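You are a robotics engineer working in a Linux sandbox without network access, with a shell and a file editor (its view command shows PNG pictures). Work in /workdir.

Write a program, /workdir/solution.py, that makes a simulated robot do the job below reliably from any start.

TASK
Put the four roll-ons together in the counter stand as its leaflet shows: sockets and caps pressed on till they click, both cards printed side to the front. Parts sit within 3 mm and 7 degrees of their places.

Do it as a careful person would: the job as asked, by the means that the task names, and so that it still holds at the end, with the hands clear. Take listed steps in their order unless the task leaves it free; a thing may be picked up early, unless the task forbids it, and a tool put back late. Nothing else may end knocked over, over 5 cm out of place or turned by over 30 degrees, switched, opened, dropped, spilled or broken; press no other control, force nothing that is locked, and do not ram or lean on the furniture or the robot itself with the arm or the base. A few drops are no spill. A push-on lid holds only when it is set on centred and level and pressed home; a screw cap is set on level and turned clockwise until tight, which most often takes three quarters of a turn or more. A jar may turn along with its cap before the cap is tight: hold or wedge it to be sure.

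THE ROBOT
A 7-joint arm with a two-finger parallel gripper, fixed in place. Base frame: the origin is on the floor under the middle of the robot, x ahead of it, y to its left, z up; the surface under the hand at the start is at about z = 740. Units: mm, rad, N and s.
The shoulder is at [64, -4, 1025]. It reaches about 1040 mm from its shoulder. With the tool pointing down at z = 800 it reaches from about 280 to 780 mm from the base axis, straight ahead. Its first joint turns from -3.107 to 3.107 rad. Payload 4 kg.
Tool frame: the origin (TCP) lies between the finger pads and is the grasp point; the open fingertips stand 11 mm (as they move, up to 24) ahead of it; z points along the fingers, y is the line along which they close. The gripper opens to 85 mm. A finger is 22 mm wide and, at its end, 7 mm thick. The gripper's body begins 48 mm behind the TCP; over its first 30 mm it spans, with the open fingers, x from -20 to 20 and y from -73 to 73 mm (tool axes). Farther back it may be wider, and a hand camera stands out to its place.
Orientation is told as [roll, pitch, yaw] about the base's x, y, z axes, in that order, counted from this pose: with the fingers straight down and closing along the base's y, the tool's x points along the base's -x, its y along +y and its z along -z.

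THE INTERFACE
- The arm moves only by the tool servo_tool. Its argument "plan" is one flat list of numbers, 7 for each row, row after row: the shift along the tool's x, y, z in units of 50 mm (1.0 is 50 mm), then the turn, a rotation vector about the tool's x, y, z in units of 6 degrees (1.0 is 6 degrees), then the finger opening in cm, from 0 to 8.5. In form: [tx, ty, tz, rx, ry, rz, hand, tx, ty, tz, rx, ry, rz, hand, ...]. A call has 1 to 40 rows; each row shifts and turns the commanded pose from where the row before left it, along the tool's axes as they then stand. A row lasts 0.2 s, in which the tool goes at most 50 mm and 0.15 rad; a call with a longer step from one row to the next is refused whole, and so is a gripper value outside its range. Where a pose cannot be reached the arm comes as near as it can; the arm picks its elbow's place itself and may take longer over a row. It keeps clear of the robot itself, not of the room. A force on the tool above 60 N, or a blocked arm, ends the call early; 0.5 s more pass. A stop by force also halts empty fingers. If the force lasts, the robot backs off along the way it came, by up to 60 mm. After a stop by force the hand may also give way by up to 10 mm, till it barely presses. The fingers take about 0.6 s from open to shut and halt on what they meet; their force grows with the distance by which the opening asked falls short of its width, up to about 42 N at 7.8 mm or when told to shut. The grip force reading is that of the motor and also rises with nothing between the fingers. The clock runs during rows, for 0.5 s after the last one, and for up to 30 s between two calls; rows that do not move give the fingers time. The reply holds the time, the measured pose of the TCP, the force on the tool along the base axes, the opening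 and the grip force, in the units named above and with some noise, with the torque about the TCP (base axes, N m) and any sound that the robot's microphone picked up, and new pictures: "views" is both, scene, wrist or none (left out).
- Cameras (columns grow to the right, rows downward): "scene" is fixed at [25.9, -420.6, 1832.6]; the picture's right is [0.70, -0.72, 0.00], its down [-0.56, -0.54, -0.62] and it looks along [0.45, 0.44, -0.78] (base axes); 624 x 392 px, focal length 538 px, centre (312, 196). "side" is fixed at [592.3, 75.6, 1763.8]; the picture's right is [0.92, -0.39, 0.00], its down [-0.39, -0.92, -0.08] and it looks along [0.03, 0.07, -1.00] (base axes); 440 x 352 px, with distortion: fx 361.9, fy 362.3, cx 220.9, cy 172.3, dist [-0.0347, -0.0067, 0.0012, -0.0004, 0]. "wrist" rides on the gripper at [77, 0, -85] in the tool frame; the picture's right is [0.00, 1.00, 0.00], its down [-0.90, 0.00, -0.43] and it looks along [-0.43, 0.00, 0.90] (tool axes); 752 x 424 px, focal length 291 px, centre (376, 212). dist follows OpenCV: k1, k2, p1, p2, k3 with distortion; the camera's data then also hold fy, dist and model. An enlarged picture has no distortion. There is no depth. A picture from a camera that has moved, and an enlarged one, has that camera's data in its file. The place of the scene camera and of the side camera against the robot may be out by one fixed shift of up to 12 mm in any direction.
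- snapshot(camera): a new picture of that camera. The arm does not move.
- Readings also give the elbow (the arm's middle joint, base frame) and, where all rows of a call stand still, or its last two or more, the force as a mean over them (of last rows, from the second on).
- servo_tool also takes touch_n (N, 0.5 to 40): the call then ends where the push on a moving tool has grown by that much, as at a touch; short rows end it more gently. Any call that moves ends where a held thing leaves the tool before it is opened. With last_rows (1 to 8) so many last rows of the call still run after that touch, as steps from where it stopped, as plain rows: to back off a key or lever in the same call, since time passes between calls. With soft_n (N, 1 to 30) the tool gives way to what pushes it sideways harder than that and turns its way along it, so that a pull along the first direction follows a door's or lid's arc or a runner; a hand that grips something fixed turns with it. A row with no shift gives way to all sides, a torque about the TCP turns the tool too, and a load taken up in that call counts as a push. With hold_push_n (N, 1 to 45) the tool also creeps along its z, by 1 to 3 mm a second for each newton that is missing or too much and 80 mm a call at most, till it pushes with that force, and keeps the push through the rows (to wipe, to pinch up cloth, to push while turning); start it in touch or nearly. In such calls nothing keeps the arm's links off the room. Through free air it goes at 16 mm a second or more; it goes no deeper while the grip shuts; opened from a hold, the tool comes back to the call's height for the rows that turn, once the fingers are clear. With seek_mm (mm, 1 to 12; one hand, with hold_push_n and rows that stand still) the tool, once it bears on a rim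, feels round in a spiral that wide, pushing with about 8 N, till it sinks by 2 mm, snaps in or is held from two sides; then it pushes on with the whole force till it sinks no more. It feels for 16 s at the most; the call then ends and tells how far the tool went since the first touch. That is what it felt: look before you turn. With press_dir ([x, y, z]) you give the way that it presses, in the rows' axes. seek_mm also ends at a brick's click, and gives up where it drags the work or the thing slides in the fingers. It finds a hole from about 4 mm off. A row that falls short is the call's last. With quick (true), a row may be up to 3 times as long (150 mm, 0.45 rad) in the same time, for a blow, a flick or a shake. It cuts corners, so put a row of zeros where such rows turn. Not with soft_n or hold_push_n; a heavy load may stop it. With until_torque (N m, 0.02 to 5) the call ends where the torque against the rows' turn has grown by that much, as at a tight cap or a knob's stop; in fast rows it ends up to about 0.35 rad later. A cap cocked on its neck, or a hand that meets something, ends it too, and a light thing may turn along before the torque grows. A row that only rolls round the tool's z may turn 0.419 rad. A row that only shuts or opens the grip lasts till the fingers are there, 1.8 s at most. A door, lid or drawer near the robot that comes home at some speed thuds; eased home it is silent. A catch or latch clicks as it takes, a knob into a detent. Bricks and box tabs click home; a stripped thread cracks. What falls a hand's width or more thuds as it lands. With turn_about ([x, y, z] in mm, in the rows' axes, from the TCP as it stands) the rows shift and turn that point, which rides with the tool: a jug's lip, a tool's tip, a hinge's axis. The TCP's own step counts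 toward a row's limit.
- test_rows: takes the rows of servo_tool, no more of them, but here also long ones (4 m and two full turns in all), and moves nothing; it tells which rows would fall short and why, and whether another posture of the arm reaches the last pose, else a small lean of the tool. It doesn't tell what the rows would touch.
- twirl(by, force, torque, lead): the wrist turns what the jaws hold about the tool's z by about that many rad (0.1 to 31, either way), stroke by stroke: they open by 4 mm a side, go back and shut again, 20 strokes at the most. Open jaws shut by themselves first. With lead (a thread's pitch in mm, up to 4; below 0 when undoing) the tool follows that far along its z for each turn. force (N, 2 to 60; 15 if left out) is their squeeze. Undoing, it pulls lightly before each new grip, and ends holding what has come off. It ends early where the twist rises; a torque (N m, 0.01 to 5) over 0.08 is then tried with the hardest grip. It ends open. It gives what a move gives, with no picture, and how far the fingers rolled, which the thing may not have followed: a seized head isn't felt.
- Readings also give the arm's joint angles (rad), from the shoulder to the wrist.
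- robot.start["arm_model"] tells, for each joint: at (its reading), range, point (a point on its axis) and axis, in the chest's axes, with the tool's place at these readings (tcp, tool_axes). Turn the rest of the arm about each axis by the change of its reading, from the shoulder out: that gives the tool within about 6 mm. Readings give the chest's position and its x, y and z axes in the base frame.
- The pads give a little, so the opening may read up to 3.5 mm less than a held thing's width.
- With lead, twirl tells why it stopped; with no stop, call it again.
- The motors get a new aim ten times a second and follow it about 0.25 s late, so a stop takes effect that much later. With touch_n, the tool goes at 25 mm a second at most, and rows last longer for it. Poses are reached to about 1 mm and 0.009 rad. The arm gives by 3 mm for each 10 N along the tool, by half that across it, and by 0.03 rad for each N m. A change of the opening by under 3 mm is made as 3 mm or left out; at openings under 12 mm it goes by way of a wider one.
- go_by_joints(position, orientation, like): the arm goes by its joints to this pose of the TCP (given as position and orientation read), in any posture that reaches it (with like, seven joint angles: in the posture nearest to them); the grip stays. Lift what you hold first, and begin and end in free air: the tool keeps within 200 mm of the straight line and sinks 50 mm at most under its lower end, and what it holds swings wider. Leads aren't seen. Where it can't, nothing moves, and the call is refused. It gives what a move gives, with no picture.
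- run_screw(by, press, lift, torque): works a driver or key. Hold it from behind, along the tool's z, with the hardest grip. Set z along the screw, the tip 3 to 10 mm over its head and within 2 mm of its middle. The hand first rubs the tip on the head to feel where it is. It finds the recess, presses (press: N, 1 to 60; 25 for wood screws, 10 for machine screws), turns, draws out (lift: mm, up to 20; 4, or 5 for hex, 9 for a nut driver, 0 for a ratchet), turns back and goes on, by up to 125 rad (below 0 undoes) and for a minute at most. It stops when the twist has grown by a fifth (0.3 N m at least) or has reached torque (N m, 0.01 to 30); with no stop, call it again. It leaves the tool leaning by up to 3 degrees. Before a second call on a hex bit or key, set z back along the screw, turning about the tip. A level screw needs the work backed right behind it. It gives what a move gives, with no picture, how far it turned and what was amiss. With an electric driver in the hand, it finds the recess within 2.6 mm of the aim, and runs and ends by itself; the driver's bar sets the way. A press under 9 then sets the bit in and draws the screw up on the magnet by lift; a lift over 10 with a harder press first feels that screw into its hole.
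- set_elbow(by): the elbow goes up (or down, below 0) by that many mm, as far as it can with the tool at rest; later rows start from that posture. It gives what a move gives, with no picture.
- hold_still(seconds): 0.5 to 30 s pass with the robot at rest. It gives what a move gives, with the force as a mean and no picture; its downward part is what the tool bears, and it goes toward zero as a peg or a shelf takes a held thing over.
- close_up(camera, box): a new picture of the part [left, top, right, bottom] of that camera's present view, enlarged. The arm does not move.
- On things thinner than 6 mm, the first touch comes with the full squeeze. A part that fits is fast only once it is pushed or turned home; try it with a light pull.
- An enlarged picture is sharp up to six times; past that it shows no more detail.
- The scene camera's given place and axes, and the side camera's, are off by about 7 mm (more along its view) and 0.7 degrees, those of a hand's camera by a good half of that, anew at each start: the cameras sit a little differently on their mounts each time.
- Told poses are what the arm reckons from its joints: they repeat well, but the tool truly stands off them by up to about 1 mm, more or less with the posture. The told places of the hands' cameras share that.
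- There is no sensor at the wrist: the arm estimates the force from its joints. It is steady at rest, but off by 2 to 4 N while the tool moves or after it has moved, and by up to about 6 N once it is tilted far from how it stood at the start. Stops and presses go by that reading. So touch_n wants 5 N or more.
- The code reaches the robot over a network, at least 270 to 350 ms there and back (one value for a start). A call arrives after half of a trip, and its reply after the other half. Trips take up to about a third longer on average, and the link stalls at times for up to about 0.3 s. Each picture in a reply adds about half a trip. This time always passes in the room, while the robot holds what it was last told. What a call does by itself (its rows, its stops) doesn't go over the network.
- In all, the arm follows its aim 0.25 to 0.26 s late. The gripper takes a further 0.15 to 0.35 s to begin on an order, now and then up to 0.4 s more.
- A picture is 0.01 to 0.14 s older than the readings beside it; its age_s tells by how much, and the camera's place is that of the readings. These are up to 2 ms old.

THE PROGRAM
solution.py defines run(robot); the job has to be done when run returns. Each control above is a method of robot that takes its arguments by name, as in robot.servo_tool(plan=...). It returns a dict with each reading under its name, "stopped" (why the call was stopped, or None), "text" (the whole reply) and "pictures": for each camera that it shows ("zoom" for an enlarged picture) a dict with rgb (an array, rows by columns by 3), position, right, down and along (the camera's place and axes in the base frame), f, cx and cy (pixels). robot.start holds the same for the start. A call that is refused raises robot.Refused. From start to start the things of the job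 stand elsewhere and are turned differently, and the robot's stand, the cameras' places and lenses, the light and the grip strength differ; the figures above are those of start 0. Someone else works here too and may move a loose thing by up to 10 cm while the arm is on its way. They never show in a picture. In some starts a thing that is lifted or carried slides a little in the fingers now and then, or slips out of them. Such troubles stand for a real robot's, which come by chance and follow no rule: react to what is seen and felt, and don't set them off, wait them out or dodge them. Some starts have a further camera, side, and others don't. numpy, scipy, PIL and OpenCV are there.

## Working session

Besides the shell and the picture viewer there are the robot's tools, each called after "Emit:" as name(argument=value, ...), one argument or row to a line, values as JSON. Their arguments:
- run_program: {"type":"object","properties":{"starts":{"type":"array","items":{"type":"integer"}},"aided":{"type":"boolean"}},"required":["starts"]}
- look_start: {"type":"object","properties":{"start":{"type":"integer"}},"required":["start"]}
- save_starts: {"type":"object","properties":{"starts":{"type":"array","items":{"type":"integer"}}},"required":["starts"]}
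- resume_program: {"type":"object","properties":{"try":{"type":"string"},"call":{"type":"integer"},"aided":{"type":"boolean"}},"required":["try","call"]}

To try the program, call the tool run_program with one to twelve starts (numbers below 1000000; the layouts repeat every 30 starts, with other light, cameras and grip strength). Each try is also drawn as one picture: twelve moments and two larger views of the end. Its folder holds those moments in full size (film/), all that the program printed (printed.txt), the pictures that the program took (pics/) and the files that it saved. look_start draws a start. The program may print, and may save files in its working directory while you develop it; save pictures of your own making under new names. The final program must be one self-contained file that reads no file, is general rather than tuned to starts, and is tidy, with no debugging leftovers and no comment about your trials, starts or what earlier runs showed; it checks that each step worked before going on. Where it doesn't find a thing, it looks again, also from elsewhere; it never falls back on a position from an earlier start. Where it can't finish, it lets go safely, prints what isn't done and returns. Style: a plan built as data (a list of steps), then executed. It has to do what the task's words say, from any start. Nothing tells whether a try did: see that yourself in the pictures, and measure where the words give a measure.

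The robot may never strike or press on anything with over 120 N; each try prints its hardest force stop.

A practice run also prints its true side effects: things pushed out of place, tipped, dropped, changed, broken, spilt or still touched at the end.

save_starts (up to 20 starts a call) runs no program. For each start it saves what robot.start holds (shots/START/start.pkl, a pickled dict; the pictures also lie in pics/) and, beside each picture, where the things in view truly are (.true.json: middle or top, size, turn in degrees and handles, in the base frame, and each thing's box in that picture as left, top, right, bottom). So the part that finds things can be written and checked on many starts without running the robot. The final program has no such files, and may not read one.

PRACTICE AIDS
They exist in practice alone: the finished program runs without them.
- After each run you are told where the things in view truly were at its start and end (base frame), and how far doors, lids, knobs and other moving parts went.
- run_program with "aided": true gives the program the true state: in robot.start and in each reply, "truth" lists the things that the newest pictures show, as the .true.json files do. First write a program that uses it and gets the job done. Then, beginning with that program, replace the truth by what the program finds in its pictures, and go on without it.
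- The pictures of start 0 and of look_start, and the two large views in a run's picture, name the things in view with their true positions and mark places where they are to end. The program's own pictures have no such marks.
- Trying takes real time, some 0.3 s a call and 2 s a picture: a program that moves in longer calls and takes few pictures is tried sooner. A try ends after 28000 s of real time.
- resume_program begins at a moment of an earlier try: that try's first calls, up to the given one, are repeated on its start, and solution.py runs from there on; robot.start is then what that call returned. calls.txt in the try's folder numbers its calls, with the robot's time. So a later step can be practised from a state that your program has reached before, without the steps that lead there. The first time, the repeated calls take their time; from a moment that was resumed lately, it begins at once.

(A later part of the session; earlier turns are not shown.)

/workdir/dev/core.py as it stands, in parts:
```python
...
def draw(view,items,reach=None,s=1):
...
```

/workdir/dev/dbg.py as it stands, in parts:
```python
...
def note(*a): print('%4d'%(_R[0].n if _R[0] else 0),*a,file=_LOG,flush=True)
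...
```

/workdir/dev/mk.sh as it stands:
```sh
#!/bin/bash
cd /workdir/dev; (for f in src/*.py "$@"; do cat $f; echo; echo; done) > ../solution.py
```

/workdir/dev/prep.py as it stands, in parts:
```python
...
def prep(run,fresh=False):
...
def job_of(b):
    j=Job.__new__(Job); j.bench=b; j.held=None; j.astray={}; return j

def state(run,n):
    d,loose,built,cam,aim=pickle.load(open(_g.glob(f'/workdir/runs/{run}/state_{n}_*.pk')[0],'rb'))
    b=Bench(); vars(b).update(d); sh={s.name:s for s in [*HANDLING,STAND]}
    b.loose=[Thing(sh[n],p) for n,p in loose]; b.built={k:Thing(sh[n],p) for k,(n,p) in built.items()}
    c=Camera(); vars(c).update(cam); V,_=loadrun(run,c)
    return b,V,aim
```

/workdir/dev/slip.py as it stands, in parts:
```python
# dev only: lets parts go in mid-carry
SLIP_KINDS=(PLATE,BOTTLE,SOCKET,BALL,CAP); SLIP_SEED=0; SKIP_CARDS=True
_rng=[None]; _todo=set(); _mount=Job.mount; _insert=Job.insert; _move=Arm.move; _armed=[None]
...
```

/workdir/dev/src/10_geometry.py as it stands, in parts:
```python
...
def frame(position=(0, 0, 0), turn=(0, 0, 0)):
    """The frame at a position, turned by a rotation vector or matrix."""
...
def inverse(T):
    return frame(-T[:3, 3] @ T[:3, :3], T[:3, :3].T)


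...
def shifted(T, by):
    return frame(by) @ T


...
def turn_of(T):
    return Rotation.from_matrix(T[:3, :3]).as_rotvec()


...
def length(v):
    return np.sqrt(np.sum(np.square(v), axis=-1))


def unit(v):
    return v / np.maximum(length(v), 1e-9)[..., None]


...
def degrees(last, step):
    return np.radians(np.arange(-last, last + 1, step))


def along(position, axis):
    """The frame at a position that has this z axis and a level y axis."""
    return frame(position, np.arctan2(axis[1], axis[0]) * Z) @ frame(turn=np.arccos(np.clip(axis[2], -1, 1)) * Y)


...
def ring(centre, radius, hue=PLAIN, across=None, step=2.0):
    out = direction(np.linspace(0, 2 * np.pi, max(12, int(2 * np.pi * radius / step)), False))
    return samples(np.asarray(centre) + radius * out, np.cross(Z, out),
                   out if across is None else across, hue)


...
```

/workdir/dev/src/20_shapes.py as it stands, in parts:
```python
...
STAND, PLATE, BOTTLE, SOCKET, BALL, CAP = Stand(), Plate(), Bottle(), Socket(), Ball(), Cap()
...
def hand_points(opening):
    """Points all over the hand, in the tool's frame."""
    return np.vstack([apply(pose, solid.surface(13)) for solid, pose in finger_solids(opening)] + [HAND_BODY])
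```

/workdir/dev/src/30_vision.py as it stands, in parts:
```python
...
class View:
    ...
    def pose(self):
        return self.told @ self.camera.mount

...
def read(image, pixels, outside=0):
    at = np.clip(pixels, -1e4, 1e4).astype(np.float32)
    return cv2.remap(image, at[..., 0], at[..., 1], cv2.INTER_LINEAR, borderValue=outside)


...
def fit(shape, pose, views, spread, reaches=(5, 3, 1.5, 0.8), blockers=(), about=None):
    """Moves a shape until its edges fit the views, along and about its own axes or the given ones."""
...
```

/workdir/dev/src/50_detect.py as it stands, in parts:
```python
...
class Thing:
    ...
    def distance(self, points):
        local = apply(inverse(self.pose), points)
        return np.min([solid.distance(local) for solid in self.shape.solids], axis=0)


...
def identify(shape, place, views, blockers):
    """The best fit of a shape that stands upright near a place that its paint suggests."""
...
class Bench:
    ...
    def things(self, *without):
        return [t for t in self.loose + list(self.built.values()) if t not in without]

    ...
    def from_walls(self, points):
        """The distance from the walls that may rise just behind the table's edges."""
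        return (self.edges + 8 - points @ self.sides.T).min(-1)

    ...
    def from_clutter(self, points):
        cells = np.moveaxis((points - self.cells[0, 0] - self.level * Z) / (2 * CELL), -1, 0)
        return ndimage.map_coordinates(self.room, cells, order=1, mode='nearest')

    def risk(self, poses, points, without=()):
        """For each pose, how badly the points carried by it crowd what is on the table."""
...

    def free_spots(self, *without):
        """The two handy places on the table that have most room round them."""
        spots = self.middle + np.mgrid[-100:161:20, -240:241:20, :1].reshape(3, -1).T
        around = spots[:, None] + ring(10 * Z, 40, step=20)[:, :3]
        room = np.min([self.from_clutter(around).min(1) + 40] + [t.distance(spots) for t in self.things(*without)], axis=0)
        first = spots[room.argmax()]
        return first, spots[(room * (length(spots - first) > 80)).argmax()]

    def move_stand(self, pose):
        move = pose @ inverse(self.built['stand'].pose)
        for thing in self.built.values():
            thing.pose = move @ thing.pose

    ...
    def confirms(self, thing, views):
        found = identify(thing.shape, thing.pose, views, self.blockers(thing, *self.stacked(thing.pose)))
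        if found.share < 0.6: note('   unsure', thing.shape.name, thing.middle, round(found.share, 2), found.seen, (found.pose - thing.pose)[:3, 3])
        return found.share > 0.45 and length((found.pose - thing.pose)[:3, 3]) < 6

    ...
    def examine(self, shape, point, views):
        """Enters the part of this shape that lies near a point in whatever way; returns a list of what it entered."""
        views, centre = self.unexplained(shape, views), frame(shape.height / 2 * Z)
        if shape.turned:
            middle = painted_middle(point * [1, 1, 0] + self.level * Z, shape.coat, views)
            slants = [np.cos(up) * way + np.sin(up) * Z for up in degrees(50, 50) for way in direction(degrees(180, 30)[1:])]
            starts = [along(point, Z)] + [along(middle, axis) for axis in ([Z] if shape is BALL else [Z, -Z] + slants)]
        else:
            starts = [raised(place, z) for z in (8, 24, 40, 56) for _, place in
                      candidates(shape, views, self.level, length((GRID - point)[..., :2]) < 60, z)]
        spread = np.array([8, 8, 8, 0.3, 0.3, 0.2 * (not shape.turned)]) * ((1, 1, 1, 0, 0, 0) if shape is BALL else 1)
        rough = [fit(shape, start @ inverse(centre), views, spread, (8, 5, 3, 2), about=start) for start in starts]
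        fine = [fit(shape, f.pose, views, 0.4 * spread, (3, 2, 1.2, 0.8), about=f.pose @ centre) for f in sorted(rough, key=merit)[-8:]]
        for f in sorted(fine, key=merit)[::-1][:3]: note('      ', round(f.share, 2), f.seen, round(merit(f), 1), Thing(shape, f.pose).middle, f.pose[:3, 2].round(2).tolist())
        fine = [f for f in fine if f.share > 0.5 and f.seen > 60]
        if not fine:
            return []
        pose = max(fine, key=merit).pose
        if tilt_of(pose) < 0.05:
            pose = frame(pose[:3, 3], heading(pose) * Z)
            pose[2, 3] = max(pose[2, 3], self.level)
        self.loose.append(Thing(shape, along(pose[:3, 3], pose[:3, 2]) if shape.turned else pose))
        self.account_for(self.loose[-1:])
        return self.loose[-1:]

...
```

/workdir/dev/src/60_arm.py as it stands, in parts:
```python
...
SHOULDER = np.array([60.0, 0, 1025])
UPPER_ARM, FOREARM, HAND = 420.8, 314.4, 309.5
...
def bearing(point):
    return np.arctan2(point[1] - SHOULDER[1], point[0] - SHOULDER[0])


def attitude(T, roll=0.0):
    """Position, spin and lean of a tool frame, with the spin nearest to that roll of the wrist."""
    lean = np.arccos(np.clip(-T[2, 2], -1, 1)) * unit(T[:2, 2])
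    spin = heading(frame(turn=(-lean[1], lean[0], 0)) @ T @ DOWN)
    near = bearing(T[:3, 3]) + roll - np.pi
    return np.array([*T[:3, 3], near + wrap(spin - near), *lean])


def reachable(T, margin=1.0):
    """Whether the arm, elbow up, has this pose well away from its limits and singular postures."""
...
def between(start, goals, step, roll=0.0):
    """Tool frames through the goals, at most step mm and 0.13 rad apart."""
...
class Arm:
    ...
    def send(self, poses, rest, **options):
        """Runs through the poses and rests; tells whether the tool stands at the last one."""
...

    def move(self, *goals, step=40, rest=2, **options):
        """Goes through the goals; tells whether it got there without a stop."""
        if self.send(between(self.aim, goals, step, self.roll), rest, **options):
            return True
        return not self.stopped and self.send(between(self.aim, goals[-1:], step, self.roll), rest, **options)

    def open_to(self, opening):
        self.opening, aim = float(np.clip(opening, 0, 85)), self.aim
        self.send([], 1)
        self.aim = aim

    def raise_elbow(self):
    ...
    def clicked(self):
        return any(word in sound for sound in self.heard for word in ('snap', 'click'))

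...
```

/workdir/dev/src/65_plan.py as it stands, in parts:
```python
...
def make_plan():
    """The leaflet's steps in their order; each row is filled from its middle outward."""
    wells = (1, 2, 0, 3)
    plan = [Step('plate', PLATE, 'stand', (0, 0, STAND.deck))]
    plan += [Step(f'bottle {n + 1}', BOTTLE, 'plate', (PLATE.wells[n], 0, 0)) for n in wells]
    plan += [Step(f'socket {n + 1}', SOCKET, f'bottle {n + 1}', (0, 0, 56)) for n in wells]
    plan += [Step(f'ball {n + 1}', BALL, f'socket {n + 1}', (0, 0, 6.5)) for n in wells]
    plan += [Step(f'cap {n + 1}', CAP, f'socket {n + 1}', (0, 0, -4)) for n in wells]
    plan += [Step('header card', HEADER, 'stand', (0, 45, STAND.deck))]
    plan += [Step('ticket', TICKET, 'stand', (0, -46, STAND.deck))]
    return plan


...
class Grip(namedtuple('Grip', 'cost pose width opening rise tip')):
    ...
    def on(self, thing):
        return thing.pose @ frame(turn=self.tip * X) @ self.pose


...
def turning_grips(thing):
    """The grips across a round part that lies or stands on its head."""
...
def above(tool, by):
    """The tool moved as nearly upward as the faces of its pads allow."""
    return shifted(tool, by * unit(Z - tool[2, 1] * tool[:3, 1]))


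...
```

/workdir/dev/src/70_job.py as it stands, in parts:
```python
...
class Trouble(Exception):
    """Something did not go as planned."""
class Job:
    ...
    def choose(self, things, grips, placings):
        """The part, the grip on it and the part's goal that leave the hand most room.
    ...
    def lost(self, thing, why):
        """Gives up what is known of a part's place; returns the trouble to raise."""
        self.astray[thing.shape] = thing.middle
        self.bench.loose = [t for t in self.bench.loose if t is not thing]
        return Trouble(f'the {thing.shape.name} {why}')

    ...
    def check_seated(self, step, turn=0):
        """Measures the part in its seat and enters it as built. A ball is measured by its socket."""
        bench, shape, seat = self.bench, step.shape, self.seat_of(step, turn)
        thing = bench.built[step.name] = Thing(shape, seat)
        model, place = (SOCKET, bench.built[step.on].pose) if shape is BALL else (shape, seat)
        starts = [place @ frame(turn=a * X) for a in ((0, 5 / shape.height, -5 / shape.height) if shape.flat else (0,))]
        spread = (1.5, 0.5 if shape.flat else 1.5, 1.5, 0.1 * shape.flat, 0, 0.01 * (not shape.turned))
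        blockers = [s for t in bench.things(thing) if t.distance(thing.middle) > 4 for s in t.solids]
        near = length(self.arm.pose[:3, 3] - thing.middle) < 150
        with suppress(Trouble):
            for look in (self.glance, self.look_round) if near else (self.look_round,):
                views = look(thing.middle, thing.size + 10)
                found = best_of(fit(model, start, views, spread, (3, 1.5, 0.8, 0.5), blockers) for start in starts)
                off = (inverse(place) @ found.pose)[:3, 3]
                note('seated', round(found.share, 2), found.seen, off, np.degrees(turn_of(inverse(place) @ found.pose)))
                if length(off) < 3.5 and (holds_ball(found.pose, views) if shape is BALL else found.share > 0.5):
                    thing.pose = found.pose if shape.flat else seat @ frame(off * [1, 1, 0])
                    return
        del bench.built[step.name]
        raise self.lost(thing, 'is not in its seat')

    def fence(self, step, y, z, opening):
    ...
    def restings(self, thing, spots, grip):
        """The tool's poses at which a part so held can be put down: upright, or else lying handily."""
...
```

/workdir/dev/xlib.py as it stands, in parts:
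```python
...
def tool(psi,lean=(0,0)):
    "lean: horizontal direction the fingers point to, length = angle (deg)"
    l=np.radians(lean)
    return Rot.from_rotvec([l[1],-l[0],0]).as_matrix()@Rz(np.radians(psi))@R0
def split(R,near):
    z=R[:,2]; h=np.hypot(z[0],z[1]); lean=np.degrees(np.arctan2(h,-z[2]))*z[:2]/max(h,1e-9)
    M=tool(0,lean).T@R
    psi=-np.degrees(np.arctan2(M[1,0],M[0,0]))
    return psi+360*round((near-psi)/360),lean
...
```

```bash
cd /workdir/dev; cat > t27.py <<'E'
from prep import *
b,V,aim=state('026_start16',576)
seat=b.built['socket 1'].pose@frame((0,0,-4)); print(seat[:3,3],[ (k,t.pose[:3,3].round(1)) for k,t in b.built.items() if k[-1] in '1d'])
ks=[k for k in V if 567<k<=576]; print(ks)
ims=[]
for k in ks:
    f=fit(CAP,seat,[V[k]],(1.5,1.5,1.5,0,0,0),(3,1.5,.8,.5)); print(k,f.share,f.seen,(inverse(seat)@f.pose)[:3,3])
    ims.append(draw(V[k],[(CAP,seat)],3))
cv2.imwrite('../v/a.png',np.vstack([np.hstack(ims[:2]),np.hstack(ims[2:4])]))
E
python3 t27.py; cd ..;  sed -n '/cap 2 0/,$p' runs/026_start17/notes.txt | cut -c1-150 | grep -E "====|seated|stand|gap|press|top|TROUB|follow|SLIP|^ *[0-9]+        " | head -60
```

```text
[660.455  24.949 808.192] [('stand', array([655.9, 105.2, 740.2])), ('bottle 1', array([660.7,  25. , 756.2])), ('socket 1', array([660.5,  24.9, 812.2])), ('ball 1', array([661.1,  25.5, 818.7]))]
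[568, 571, 574, 576]
568 0.6054421768707483 147 [1.319 2.985 5.065]
571 0.43243243243243246 148 [-1.091 -0.475  0.727]
574 0.3933333333333333 150 [0.232 1.851 2.37 ]
576 0.8068965517241379 145 [-3.796  2.041  7.704]
 436 ==== cap 2 0
 440 TROUBLE the cap is not where it was
 440 ==== cap 2 1
 469 follow 0.94 2837 [0.1 0.1]
 476        0.9 432 2.7 [390.  -97.  758.9] [0.0, 0.0, 1.0]
 476        0.9 432 2.7 [390.  -97.  758.9] [0.0, 0.0, 1.0]
 476        0.9 430 2.7 [390.  -97.  758.9] [0.0, 0.0, 1.0]
 488 stand 0.99 178 [0.3 0.2]
 491 gap -0.3 [0.1 0.2]
 494 seated 0.9 146 [-0.5 -0.4  0.9] [ 0.  0. -0.]
 497 top [0.9 0.3 1.2]
 498 press 20 ['snap']
 500 ==== cap 3 0
 511 stand 0.99 175 [-0.5  0.1]
 515 gap -0.5 [0.2 0.3]
 519 seated 0.91 145 [0.1 1.  1. ] [0. 0. 0.]
 522 top [-0.1 -0.2  1.2]
 523 press 20 ['snap']
 525 ==== cap 1 0
 535 stand 0.96 145 [-0.1 -0.1]
 538 gap -0.1 [ 0.4 -0.1]
 541 seated 0.88 147 [0.3 0.5 0.3] [0. 0. 0.]
 544 top [0.3 0.2 1.3]
 545 press 20 ['snap']
 547 ==== cap 4 0
 559 SLIPPED cap [524.3  39.  891.3] 9 16
 559 TROUBLE injected slip
 559 ==== cap 4 1
 590 follow 0.92 2797 [ 0.4 -0.1]
 598        0.88 440 2.6 [482.7  20.2 758.5] [0.01, 0.0, 1.0]
 598        0.88 440 2.6 [482.7  20.2 758.5] [0.01, 0.0, 1.0]
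 598        0.87 442 2.6 [482.7  20.2 758.5] [0.01, 0.0, 1.0]
 609 stand 0.72 147 [-1.1  0. ]
 612 gap -0.3 [0.9 0.2]
 615 seated 0.95 115 [-0.5  3.1 -5. ] [0. 0. 0.]
 622 seated 0.36 431 [-0.6  0.3 -1. ] [0. 0. 0.]
 622 TROUBLE the cap is not in its seat
 622 ==== cap 4 2
 651 follow 0.91 2516 [ 0.9 -0.1]
 658 seated 0.29 435 [-1.7  0.1 -0.7] [0. 0. 0.]
 665        0.72 429 1.9 [603.7  69.5 827.5] [-0.0, -0.0, 1.0]
 665        0.72 429 1.9 [603.7  69.5 827.5] [-0.0, -0.0, 1.0]
 665        0.71 430 1.9 [603.7  69.5 827.5] [-0.0, 0.0, 1.0]
 676 stand 0.19 189 [ 0.5 -3.7]
 676 TROUBLE the stand is not where it was
 676 ==== cap 4 3
 713 follow 0.92 2883 [0.1 0. ]
 720 seated 0.16 437 [-0.8  1.6 -0.1] [0. 0. 0.]
 727        0.7 428 1.8 [603.2  69.8 827.7] [-0.01, -0.0, 1.0]
 727        0.7 428 1.8 [603.2  69.8 827.7] [-0.01, -0.0, 1.0]
 727        0.7 427 1.8 [603.2  69.8 827.7] [-0.01, -0.0, 1.0]
 737 stand 0.33 155 [1.1 1.4]
 737 TROUBLE the stand is not where it was
 737 ==== cap 4 4
 773 follow 0.88 3016 [ 0.2 -0.1]
 781 seated 0.07 445 [-0.4  1.3  0.1] [ 0.  0. -0.]
 788        0.75 425 2.1 [603.2  69.9 827.8] [-0.01, -0.0, 1.0]
 788        0.75 426 2.0 [603.2  69.9 827.8] [-0.01, -0.0, 1.0]
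 788        0.75 425 2.0 [603.2  69.9 827.8] [-0.01, -0.0, 1.0]
 800 stand 0.18 203 [-2.5 -3. ]
```

View /workdir/v/a.png

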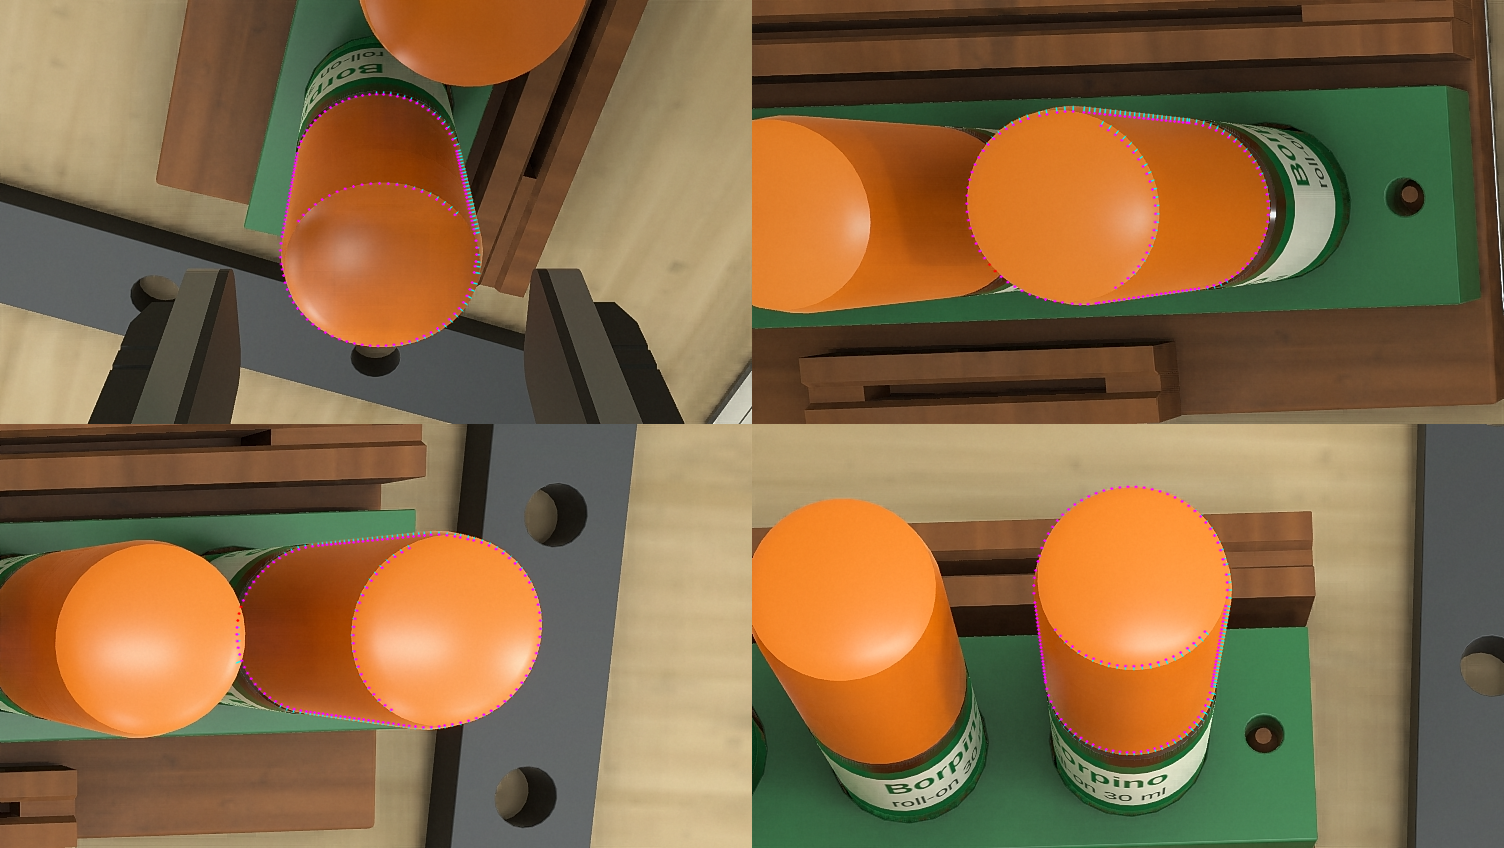

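```bash
cd /workdir/dev; python3 - <<'E'
from prep import *
for n in (576,675,735):
    b,V,aim=state('026_start16',n); print(n,np.linalg.det(b.built['stand'].pose))
E
cd ..; sed -n '/socket 3 0/,$p' runs/026_start19/notes.txt | cut -c1-190 | grep -v -E "travel|gap|grip" | head -90
```

```text
576 0.9749495222191858
675 0.7759277924662543
735 0.6020639391215539
 272 ==== socket 3 0
 272 choose 0.0 [493.2 159.4 741. ] [-120.   -0.   -0.] 30.5 0
 277 found 0.96 358 [0.8 0.4 0. ]
 282    !! 618.3 [506.6, 142.7, 872.2] 19.7 {'heard': 'thud', 'stopped': 'stopped in row 7: the held thing left the tool; the commanded pose is now the measured one'}
 282 TROUBLE the hand did not get where it was sent (stopped in row 7: the held thing left the tool; the commanded pose is now the measured one)
 282 ==== socket 3 1
 313 follow 0.9 3165 [-0.7 -0.2]
 313 stock 12 [388.9 994.  771.5] [('ba', 354, -134), ('ba', 490, -139), ('ba', 507, -397), ('ba', 658, -188), ('ca', 393, -273), ('ca', 540, -334), ('ca', 607, -299), ('ca', 772, -287), ('h
 313    stray socket 0.95 [512. 156. 753.]
 313    stray socket 0.33 [ 768. -192.  753.]
 313    stray socket 0.3 [ 544. -216.  754.]
 313    stray socket 0.29 [772. 136. 765.]
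 313    stray socket 0.29 [232. 332. 801.]
 322        0.66 451 1.7 [511.1 158.5 749.9] [0.03, 0.04, -1.0]
 322        0.65 451 1.6 [511.1 158.5 749.9] [0.03, 0.04, -1.0]
 322        0.65 450 1.6 [511.1 158.5 749.9] [0.04, 0.03, -1.0]
 322 choose 0.0 [430.6 133.9 741. ] [-300.    0.    0.] 30.5 0
 327 found 0.84 356 [0.5 0.  0. ]
 333 stand 0.98 184 [0.2 0.2]
 339 seated 0.81 178 [-0.   0.2  1. ] [ 0.  0. -0.]
 342 top [0.4 0.  0.5]
 343 press 26 ['thud', 'snap']
 345 ==== socket 1 0
 345 choose 0.0 [722.7 205.  741. ] [-45.   0.  -0.] 30.5 0
 351 found 0.87 358 [0.4 0.2 0. ]
 357 SLIPPED socket [723.1 205.3 896.8] 4 25
 357 TROUBLE injected slip
 357 ==== socket 1 1
 388 follow 0.9 3132 [ 0.  -0.1]
 388 stock 11 [388.9 993.8 770.8] [('ba', 354, -134), ('ba', 490, -139), ('ba', 507, -397), ('ba', 658, -188), ('ca', 393, -273), ('ca', 540, -334), ('ca', 607, -299), ('ca', 772, -287), ('h
 388    stray socket 0.98 [732. 208. 754.]
 388    stray socket 0.37 [772. 136. 765.]
 388    stray socket 0.34 [ 768. -192.  753.]
 388    stray socket 0.28 [768. 104. 781.]
 388    stray socket 0.27 [ 544. -216.  754.]
 396        0.89 529 2.8 [733.6 209.3 750.4] [-0.0, -0.0, 1.0]
 396        0.89 529 2.8 [733.6 209.3 750.4] [-0.01, -0.0, 1.0]
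 396        0.89 529 2.8 [733.6 209.3 750.4] [-0.01, -0.0, 1.0]
 396 choose 0.2 [733.7 209.3 741. ] [-30.    4.3  -2.5] 30.5 0
 401 found 0.86 350 [-0.1  0.4 -0. ]
 407 stand 0.99 154 [0. 0.]
 413 seated 0.88 176 [ 0.3 -0.3  1.4] [ 0.  0. -0.]
 416 top [0.2 0.2 0.5]
 417 press 26 ['snap']
 418    !! 914.6 [617.4, -111.6, 858.3] 22.1 {'stopped': 'stopped in row 2: the held thing left the tool; the commanded pose is now the measured one'}
 418 ==== socket 4 0
 418 TROUBLE no such part can be reached
 418 ==== socket 4 1
 449 follow 0.92 3089 [-0.2  0. ]
 449 stock 11 [389.6 993.7 770.7] [('ba', 354, -134), ('ba', 490, -139), ('ba', 507, -397), ('ba', 658, -188), ('ca', 393, -273), ('ca', 540, -334), ('ca', 607, -299), ('ca', 772, -287), ('h
 449 TROUBLE no such part can be reached
 449 ==== socket 4 2
 479 follow 0.88 2795 [ 0.1 -0. ]
 479 stock 11 [389.  992.8 846.8] [('ba', 354, -134), ('ba', 490, -139), ('ba', 507, -397), ('ba', 658, -188), ('ca', 393, -273), ('ca', 540, -334), ('ca', 607, -299), ('ca', 772, -287), ('h
 479 TROUBLE no such part can be reached
 479 ==== socket 4 3
 509 follow 0.89 3147 [0.2 0.1]
 509 stock 11 [389.2 996.4 815.4] [('ba', 354, -134), ('ba', 490, -139), ('ba', 507, -397), ('ba', 658, -188), ('ca', 393, -273), ('ca', 540, -334), ('ca', 607, -299), ('ca', 772, -287), ('h
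 509 TROUBLE no such part can be reached
 509 ==== socket 4 4
 539 follow 0.91 3165 [-0.2  0. ]
 539 stock 11 [389.  994.1 767.9] [('ba', 354, -134), ('ba', 490, -139), ('ba', 507, -397), ('ba', 658, -188), ('ca', 393, -273), ('ca', 540, -334), ('ca', 607, -299), ('ca', 772, -287), ('h
 539 TROUBLE no such part can be reached
 539 ==== socket 4 5
 569 follow 0.9 2793 [ 0.1 -0.1]
 569 stock 11 [389.2 992.3 838. ] [('ba', 354, -134), ('ba', 490, -139), ('ba', 507, -397), ('ba', 658, -188), ('ca', 393, -273), ('ca', 540, -334), ('ca', 607, -299), ('ca', 772, -287), ('h
 569 TROUBLE no such part can be reached
 569 ==== withdrawing 0
 571 end, real 1048 cpu 349
```

```bash
cd /workdir; sed -n '/bottle 1 0/,/socket 2 0/p' runs/026_start20/notes.txt | cut -c1-190 | grep -v -E "travel|gap|grip" | head -90
```

```text
 185 ==== bottle 1 0
 185 choose 3.8 [537.5 312.1 740. ] [-300.     5.     8.7] 37 0
 190 found 0.83 392 [ 0.7 -0.7  0. ]
 196 SLIPPED bottle [601.8 -33.8 839.2] 25 26
 196 TROUBLE injected slip
 196 ==== bottle 1 1
 227 follow 0.9 2878 [ 0.2 -0.5]
 227    unsure socket [644.3 210.5 750. ] 0.57 1849 [0.1 0.  0. ]
 227    unsure socket [706.  246.3 750. ] 0.58 1240 [-0.1  0.   0. ]
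 227    unsure socket [567.3 223.  750. ] 0.56 1405 [-0.  -0.1  0. ]
 227    unsure socket [512.3 226.8 750. ] 0.58 1221 [-0.1 -0.3  0. ]
 227 stock 15 [439.3 993.1 771.8] [('ba', 389, -9), ('ba', 398, -133), ('ba', 717, 49), ('ba', 892, -269), ('bo', 723, 156), ('ca', 476, -276), ('ca', 562, -271), ('ca', 639, -297), ('ca', 7
 234 seated 0.07 552 [-0.   0.1  0.2] [0. 0. 0.]
 234    stray bottle 0.42 [ 780. -184.  752.]
 234    stray bottle 0.34 [228. -96. 772.]
 234    stray bottle 0.34 [224. 192. 772.]
 234    stray bottle 0.34 [616. 124. 772.]
 234    stray bottle 0.33 [ 596. -176.  752.]
 244        0.17 573 -0.7 [ 791.  -176.4  766.6] [-0.02, 0.14, -0.99]
 244        0.15 668 -0.7 [ 792.3 -169.1  769.2] [-0.26, -0.39, -0.88]
 244        0.14 645 -0.8 [ 791.2 -169.6  767.5] [-0.02, 0.45, 0.89]
 249        0.07 154 -0.8 [ 215.2 -123.7  826.8] [-0.57, -0.26, -0.78]
 249        0.09 382 -0.9 [ 220.8 -119.7  830.4] [-0.37, -0.67, -0.65]
 249        0.09 483 -1.0 [ 218.1 -123.5  822.5] [-0.01, 0.99, -0.16]
 256        0.18 294 -0.5 [254.7 225.4 847.7] [-0.54, 0.35, -0.77]
 256        0.14 568 -0.8 [257.5 227.1 839.8] [0.87, -0.0, -0.5]
 256        0.13 523 -0.8 [261.5 225.9 843.7] [-0.87, 0.0, 0.5]
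 263        0.26 460 -0.2 [617.1 127.5 755.3] [0.04, -0.03, 1.0]
 263        0.21 523 -0.4 [622.1 124.2 796.4] [0.46, 0.19, 0.87]
 263        0.18 584 -0.6 [618.9 126.1 797.3] [0.57, 0.13, 0.81]
 270        0.14 797 -0.8 [ 589.  -170.   744.8] [1.0, -0.0, -0.0]
 270        0.12 623 -0.9 [ 587.7 -173.4  751.3] [-0.4, 0.43, -0.81]
 270        0.1 707 -1.0 [ 597.9 -171.4  749.6] [-0.94, 0.26, -0.23]
 270 choose 4.6 [722.8 155.9 740. ] [-30.    8.7  -5. ] 37 0
 275 found 0.85 390 [-0.  -0.5  0. ]
 281 stand 0.93 124 [-0.3  0.2]
 287 seated 0.9 195 [-0.  -0.9  0.2] [0. 0. 0.]
 287 ==== bottle 4 0
 287 TROUBLE no such part can be reached
 287 ==== bottle 4 1
 317 follow 0.9 2875 [ 0.3 -0.3]
 317    unsure socket [644.3 210.5 750. ] 0.58 1849 [0.  0.1 0. ]
 317    unsure socket [706.  246.3 750. ] 0.58 1232 [-0.2 -0.2  0. ]
 317    unsure socket [567.3 223.  750. ] 0.57 1395 [-0.1 -0.   0. ]
 317    unsure socket [512.3 226.8 750. ] 0.57 1211 [-0.2 -0.2  0. ]
 317 stock 14 [439.6 992.7 772.1] [('ba', 389, -9), ('ba', 398, -133), ('ba', 717, 49), ('ba', 892, -269), ('ca', 476, -276), ('ca', 562, -271), ('ca', 639, -297), ('ca', 782, -245), ('he', 
 317    stray bottle 0.64 [504. -52. 764.]
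 317    stray bottle 0.41 [ 776. -176.  764.]
 317    stray bottle 0.34 [ 544. -176.  752.]
 317    stray bottle 0.34 [ 228. -100.  772.]
 317    stray bottle 0.34 [772. 152. 764.]
 326        0.86 704 2.9 [513.2 -51.1 764.6] [-0.94, 0.1, -0.33]
 326        0.85 707 2.9 [513.3 -51.1 764.6] [-0.94, 0.1, -0.33]
 326        0.62 835 1.7 [511.7 -50.9 764.1] [0.94, -0.1, 0.33]
 326 choose 20.1 [543.3 -54.2 775.1] [-184.9   36.1   27.1] 37 0
 331 found 0.84 468 [ 0.   0.3 -0. ]
 348        0.37 538 0.3 [387.8 120.7 760.5] [0.01, -0.03, 1.0]
 348        0.37 542 0.3 [385.9 115.8 772.3] [0.02, 0.45, 0.89]
 348        0.3 578 0.0 [387.7 115.9 768. ] [-0.13, 0.42, 0.9]
 348 TROUBLE no such part can be reached
 348 ==== bottle 4 2
 380 follow 0.88 2710 [-0.  0.]
 380    unsure socket [644.3 210.5 750. ] 0.57 1640 [0.  0.2 0. ]
 380    unsure socket [706.  246.3 750. ] 0.57 1078 [-0.1  0.2  0. ]
 380    unsure socket [567.3 223.  750. ] 0.56 1092 [0.3 0.1 0. ]
 380    unsure socket [512.3 226.8 750. ] 0.57 1058 [0.1 0.  0. ]
 380 stock 14 [439.1 993.3 844.5] [('ba', 389, -9), ('ba', 398, -133), ('ba', 717, 49), ('ba', 892, -269), ('ca', 476, -276), ('ca', 562, -271), ('ca', 639, -297), ('ca', 782, -245), ('he', 
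 380    stray bottle 0.87 [388. 124. 772.]
 380    stray bottle 0.45 [232. -68. 772.]
 380    stray bottle 0.43 [ 236. -140.  800.]
 380    stray bottle 0.4 [228. 180. 772.]
 380    stray bottle 0.38 [228. -20. 772.]
 388        0.9 521 2.9 [386.8 123.9 772. ] [-0.0, -0.0, 1.0]
 388        0.34 519 0.2 [386.7 120.9 759.5] [0.02, -0.02, 1.0]
 388        0.33 447 0.1 [382.6 119.2 768.4] [0.11, 0.3, 0.95]
 388 choose 3.8 [387. 124. 740.] [-60.    5.   -8.7] 37 0
 393 found 0.83 388 [-0.2 -0.1  0. ]
 399 stand 0.82 185 [-0.2  0.1]
 406 seated 0.85 194 [0.1 0.8 0.3] [ 0.  0. -0.]
 406 ==== socket 2 0
```

```bash
cd /workdir/dev; python3 - <<'E'
def sub(p,a,b,new):
    s=open(p).read(); i=s.index(a); j=s.index(b,i) if b else len(s); open(p,'w').write(s[:i]+new+s[j:])
def rep(p,a,new):
    s=open(p).read(); assert s.count(a)==1,(a,s.count(a)); open(p,'w').write(s.replace(a,new))
open('ed.py','w').write('''def sub(p,a,b,new):
    s=open(p).read(); i=s.index(a); j=s.index(b,i) if b else len(s); open(p,'w').write(s[:i]+new+s[j:])
def rep(p,a,new):
    s=open(p).read(); assert s.count(a)==1,(a,s.count(a)); open(p,'w').write(s.replace(a,new))
G,S,V,C,D,A,P,J=('/workdir/dev/src/'+n+'.py' for n in '10_geometry 20_shapes 30_vision 40_calibrate 50_detect 60_arm 65_plan 70_job'.split())
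''')
from ed import *
rep(G,"    return frame(-T[:3, 3] @ T[:3, :3], T[:3, :3].T)","    return np.linalg.inv(T)")
sub(A,"    def move(self","    def open_to",'''    def move(self, *goals, step=40, rest=2, **options):
        """Goes through the goals, making up once for falling short; tells whether it got there without a stop."""
        poses = between(self.aim, goals, step, self.roll)
        if self.send(poses, rest, **options):
            return True
        if self.stopped and not (self.opening and 'left the tool' in self.stopped):
            return False
        reached = np.argmin([length((pose - self.pose)[:3, 3]) + 100 * length(turn_of(inverse(pose) @ self.pose)) for pose in poses])
        return self.send(between(self.aim, poses[reached + 1:] or poses[-1:], step, self.roll), rest, **options)

''')
rep(P,"""CAP, f'socket {n + 1}', (0, 0, -4))""","""CAP, f'ball {n + 1}', (0, 0, -10.5))""")
rep(D,"return found.share > 0.45 and length((found.pose - thing.pose)[:3, 3]) < 6","return found.share > 0.35 and length((found.pose - thing.pose)[:3, 3]) < 6")
rep(D,"if found.share < 0.6: note(","if found.share < 0.5: note(")
rep(D,"""            starts = [along(point, Z)] + [along(middle, axis) for axis in ([Z] if shape is BALL else [Z, -Z] + slants)]
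""","""            standing = [identify(shape, frame(p * [1, 1, 0] + self.level * Z), views, []).pose @ centre for p in (point, middle)]
            starts = standing + [along(point, Z)] + [along(middle, axis) for axis in ([Z] if shape is BALL else [Z, -Z] + slants)]
""")
rep(J,"""                    return
        del bench.built[step.name]
        raise self.lost(thing, 'is not in its seat')""","""                    return
                if self.arm.clicked():
                    return
        del bench.built[step.name]
        raise self.lost(thing, 'is not in its seat')""")
rep(J,"spread, (3, 1.5, 0.8, 0.5), blockers) for start in starts)","spread, (3, 1.5, 0.8, 0.5 if near and len(views) == 1 else 1), blockers) for start in starts)")
E
cat > t28.py <<'E'
from prep import *
b,V,aim=state('026_start19',418); j=job_of(b)
th=[t for t in b.loose if t.shape is SOCKET][0]; print(th.pose, th.upright); spots=b.free_spots(th); print(spots)
out=[]
for g in turning_grips(th):
    poses=[g.on(th),above(g.on(th),g.rise)]
    if all(map(reachable,poses)): out.append((b.risk(poses,hand_points(g.opening),[th]).max(),g.cost,*np.degrees(attitude(poses[0])[3:]),np.degrees(np.arccos(-poses[0][2,2])),g))
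out.sort(key=lambda o:o[0]+o[1]); print(len(out))
seen=set()
for o in out:
    k=round(o[5]/7.5)
    if k in seen: continue
    seen.add(k); r=j.restings(th,spots,o[-1]); print(np.array(o[:-1]),len(r),min([x[0] for x in r],default=None))
E
python3 t28.py
```

```text
[[ -0.666  -0.746   0.033 510.818]
 [ -0.745   0.666   0.037 158.098]
 [ -0.049   0.     -0.999 759.86 ]
 [  0.      0.      0.      1.   ]] False
(array([380.   , 134.692, 741.038]), array([400.   ,  34.692, 741.038]))
1714
[   0.177    2.    -311.79     1.89     2.115    2.836] 0 None
[   0.353    2.    -311.79    -3.108   -3.477    4.664] 0 None
[   0.       3.5   -311.79    -8.106   -9.069   12.164] 0 None
[   0.22     3.5   -131.79   -13.104  -14.661   19.664] 0 None
[   1.209    3.5   -131.79   -18.102  -20.253   27.164] 0 None
[   3.117    3.5   -131.79   -23.1    -25.845   34.664] 0 None
[   7.457    3.507 -296.483   22.027   42.36    47.744] 0 None
[1011.709    3.549  -85.792   -1.661   54.506   54.532] 36 41.361789089097684
[1350.104    3.591  -28.378   54.97   -25.912   60.771] 13 41.36178908909769
```

```bash
cd /workdir/dev; cat >> t28.py <<'E'
g=[o[-1] for o in out if 46<o[5]<49][0]
print(g.pose)
for tilt in (-90,90):
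  for spin in range(0,360,60):
    pose=frame(turn=np.radians(spin)*Z)@frame(turn=np.radians(tilt)*g.pose[:3,1]); tool=shifted(pose,spots[0])@g.pose
    print(tilt,spin,tool[:3,2],reachable(tool))
E
python3 t28.py | tail -18; grep -n "def restings" -A14 src/70_job.py
```

```text
[1011.709    3.549  -85.792   -1.661   54.506   54.532] 36 41.361789089097684
[1350.104    3.591  -28.378   54.97   -25.912   60.771] 13 41.36178908909769
[[ 0.683  0.259 -0.683 14.139]
 [-0.183  0.966  0.183 -3.789]
 [ 0.707  0.     0.707 -6.638]
 [ 0.     0.     0.     1.   ]]
-90 0 [-0.683  0.183 -0.707] False
-90 60 [-0.5   -0.5   -0.707] False
-90 120 [ 0.183 -0.683 -0.707] False
-90 180 [ 0.683 -0.183 -0.707] False
-90 240 [ 0.5    0.5   -0.707] False
-90 300 [-0.183  0.683 -0.707] False
90 0 [ 0.683 -0.183  0.707] False
90 60 [0.5   0.5   0.707] False
90 120 [-0.183  0.683  0.707] False
90 180 [-0.683  0.183  0.707] False
90 240 [-0.5   -0.5    0.707] False
90 300 [ 0.183 -0.683  0.707] False
371:    def restings(self, thing, spots, grip):
372-        """The tool's poses at which a part so held can be put down: upright, or else lying handily."""
373-        shape, poses, costs = thing.shape, [], []
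374-        tilts = [(a, (a / 0.17) ** 2) for a in degrees(20, 10)] + [(a, 40) for a in np.radians([-90, -80, 80, 90])]
375-        for spot, spin, (tilt, cost) in itertools.product(spots, degrees(180, 30)[1:], tilts):
376-            pose = frame(turn=spin * Z) @ frame(turn=tilt * grip.pose[:3, 1])
377-            foot = apply(pose, shape.height / 2 * Z) * [1, 1, 0] + apply(pose, shape.surface)[:, 2].min() * Z
378-            tool = shifted(pose, spot - foot) @ grip.pose
379-            if tool[2, 2] < -0.45 and reachable(tool) and reachable(raised(tool, grip.rise)):
380-                poses.append(tool)
381-                costs.append(cost + 10 * abs(pose[:3, 2] @ direction(bearing(spot))))
382-        return list(zip(costs + self.bench.risk(poses, hand_points(grip.opening), [thing]), poses)) if poses else []
383-
384-    def look_for(self, shape, point):
385-        """The part of this shape near a point, as a list that is empty if there is none."""
```

```bash
cd /workdir/dev; cat >> t28.py <<'E'
def why(T):
    wrist = T[:3, 3] - HAND * T[:3, 2] - SHOULDER; span = length(wrist)
    upper, fore = (np.arcsin(wrist[2] / span) + way * np.arccos((a ** 2 + span ** 2 - b ** 2) / (2 * a * span)) for way, a, b in ((1, UPPER_ARM, FOREARM), (-1, FOREARM, UPPER_ARM)))
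    out = unit(wrist * [1, 1, 0]); x, y, z = (np.cos(fore) * out + np.sin(fore) * Z) @ T[:3, :3]
    bend = (np.sin(fore) * out - np.cos(fore) * Z) @ T[:3, 2] + 0.6 * abs(np.cross(Z, out) @ T[:3, 2])
    return np.array([span,np.cos(upper),bend,np.arccos(z),np.arctan2(y,x),attitude(T)[3] - bearing(T[:3, 3]) + np.pi])
for spin in range(0,360,30):
    pose=frame(turn=np.radians(spin)*Z)@frame(turn=np.radians(-90)*g.pose[:3,1]); tool=shifted(pose,spots[0])@g.pose
    print(spin,tool[:3,2],why(tool))
E
python3 t28.py | tail -12
```

```text
0 [-0.683  0.183 -0.707] [545.534   0.868   1.103   1.354   2.913   2.493]
30 [-0.683 -0.183 -0.707] [573.629   0.888   1.028   1.465   3.089   3.008]
60 [-0.5   -0.5   -0.707] [564.739   0.881   1.075   1.429  -2.998  -2.762]
90 [-0.183 -0.683 -0.707] [519.575   0.851   1.1     1.259  -2.856  -2.246]
120 [ 0.183 -0.683 -0.707] [441.878   0.808   0.972   1.009  -2.846  -1.726]
150 [ 0.5   -0.5   -0.707] [338.883   0.779   0.623   0.792  -3.11   -1.202]
180 [ 0.683 -0.183 -0.707] [224.189   0.828  -0.023   0.954   2.624  -0.672]
210 [ 0.683  0.183 -0.707] [137.179   0.981  -0.761   1.874   2.782  -0.139]
240 [ 0.5    0.5   -0.707] [170.114   0.912  -0.452   1.361  -2.523   0.394]
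270 [ 0.183  0.683 -0.707] [279.125   0.789   0.327   0.794  -2.883   0.926]
300 [-0.183  0.683 -0.707] [390.656   0.788   0.822   0.879   2.936   1.453]
330 [-0.5    0.5   -0.707] [482.728   0.829   1.056   1.133   2.828   1.975]
```

```bash
cd /workdir/dev; python3 - <<'E'
from ed import *
sub(D,"    def free_spots(self","    def move_stand",'''    def free_spots(self, *without):
        """Places on the table with room round them, near and far and on either side; the roomiest first."""
        found = []
        for x, y in itertools.product((-110, 20, 130, 240), (-280, 0)):
            spots = self.middle + np.mgrid[x:x + 61:15, y:y + 281:20, :1].reshape(3, -1).T
            around = self.from_clutter(spots[:, None] + ring(10 * Z, 40, step=20)[:, :3]).min(1) + 40
            room = np.min([around, self.from_walls(spots) / 2] + [t.distance(spots) for t in self.things(*without)], axis=0)
            found.append((room.max(), spots[room.argmax()]))
        found.sort(key=lambda f: -f[0])
        return [spot for room, spot in found if room >= min(50, found[0][0])]

''')
E
cat > t28.py <<'E'
from prep import *
b,V,aim=state('026_start19',418); j=job_of(b)
th=[t for t in b.loose if t.shape is SOCKET][0]; spots=b.free_spots(th); print(spots)
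t=time.time(); _,g,goal=j.choose([th],turning_grips(th),partial(j.restings,th,spots)); print(goal, np.degrees(attitude(goal@g.pose)[3:]),time.time()-t)
E
python3 t28.py
```

```text
[array([370.   ,  54.692, 741.038]), array([430.   ,  -5.308, 741.038]), array([500.   , 194.692, 741.038]), array([610.   , 194.692, 741.038]), array([500.   , -65.308, 741.038]), array([720.   , 134.692, 741.038])]
choose 48.3 [510.818 158.098 759.86 ] [-131.79   -23.1    -25.845] 30.5 0
[[ -0.     -0.866  -0.5   505.   ]
 [  0.     -0.5     0.866 186.031]
 [ -1.      0.      0.    756.388]
 [  0.      0.      0.      1.   ]] [-60.    -26.25   45.466] 8.737930536270142
```

```bash
cd /workdir/dev; sed -i 's/SKIP_CARDS=True/SKIP_CARDS=False/' slip.py; ./mk.sh dbg.py slip.py; python3 lint.py
```

```text
undefined []
unused ['_', 'os', 'plug', 'truth']
  local edges {'eye'}
self attrs unknown []
```

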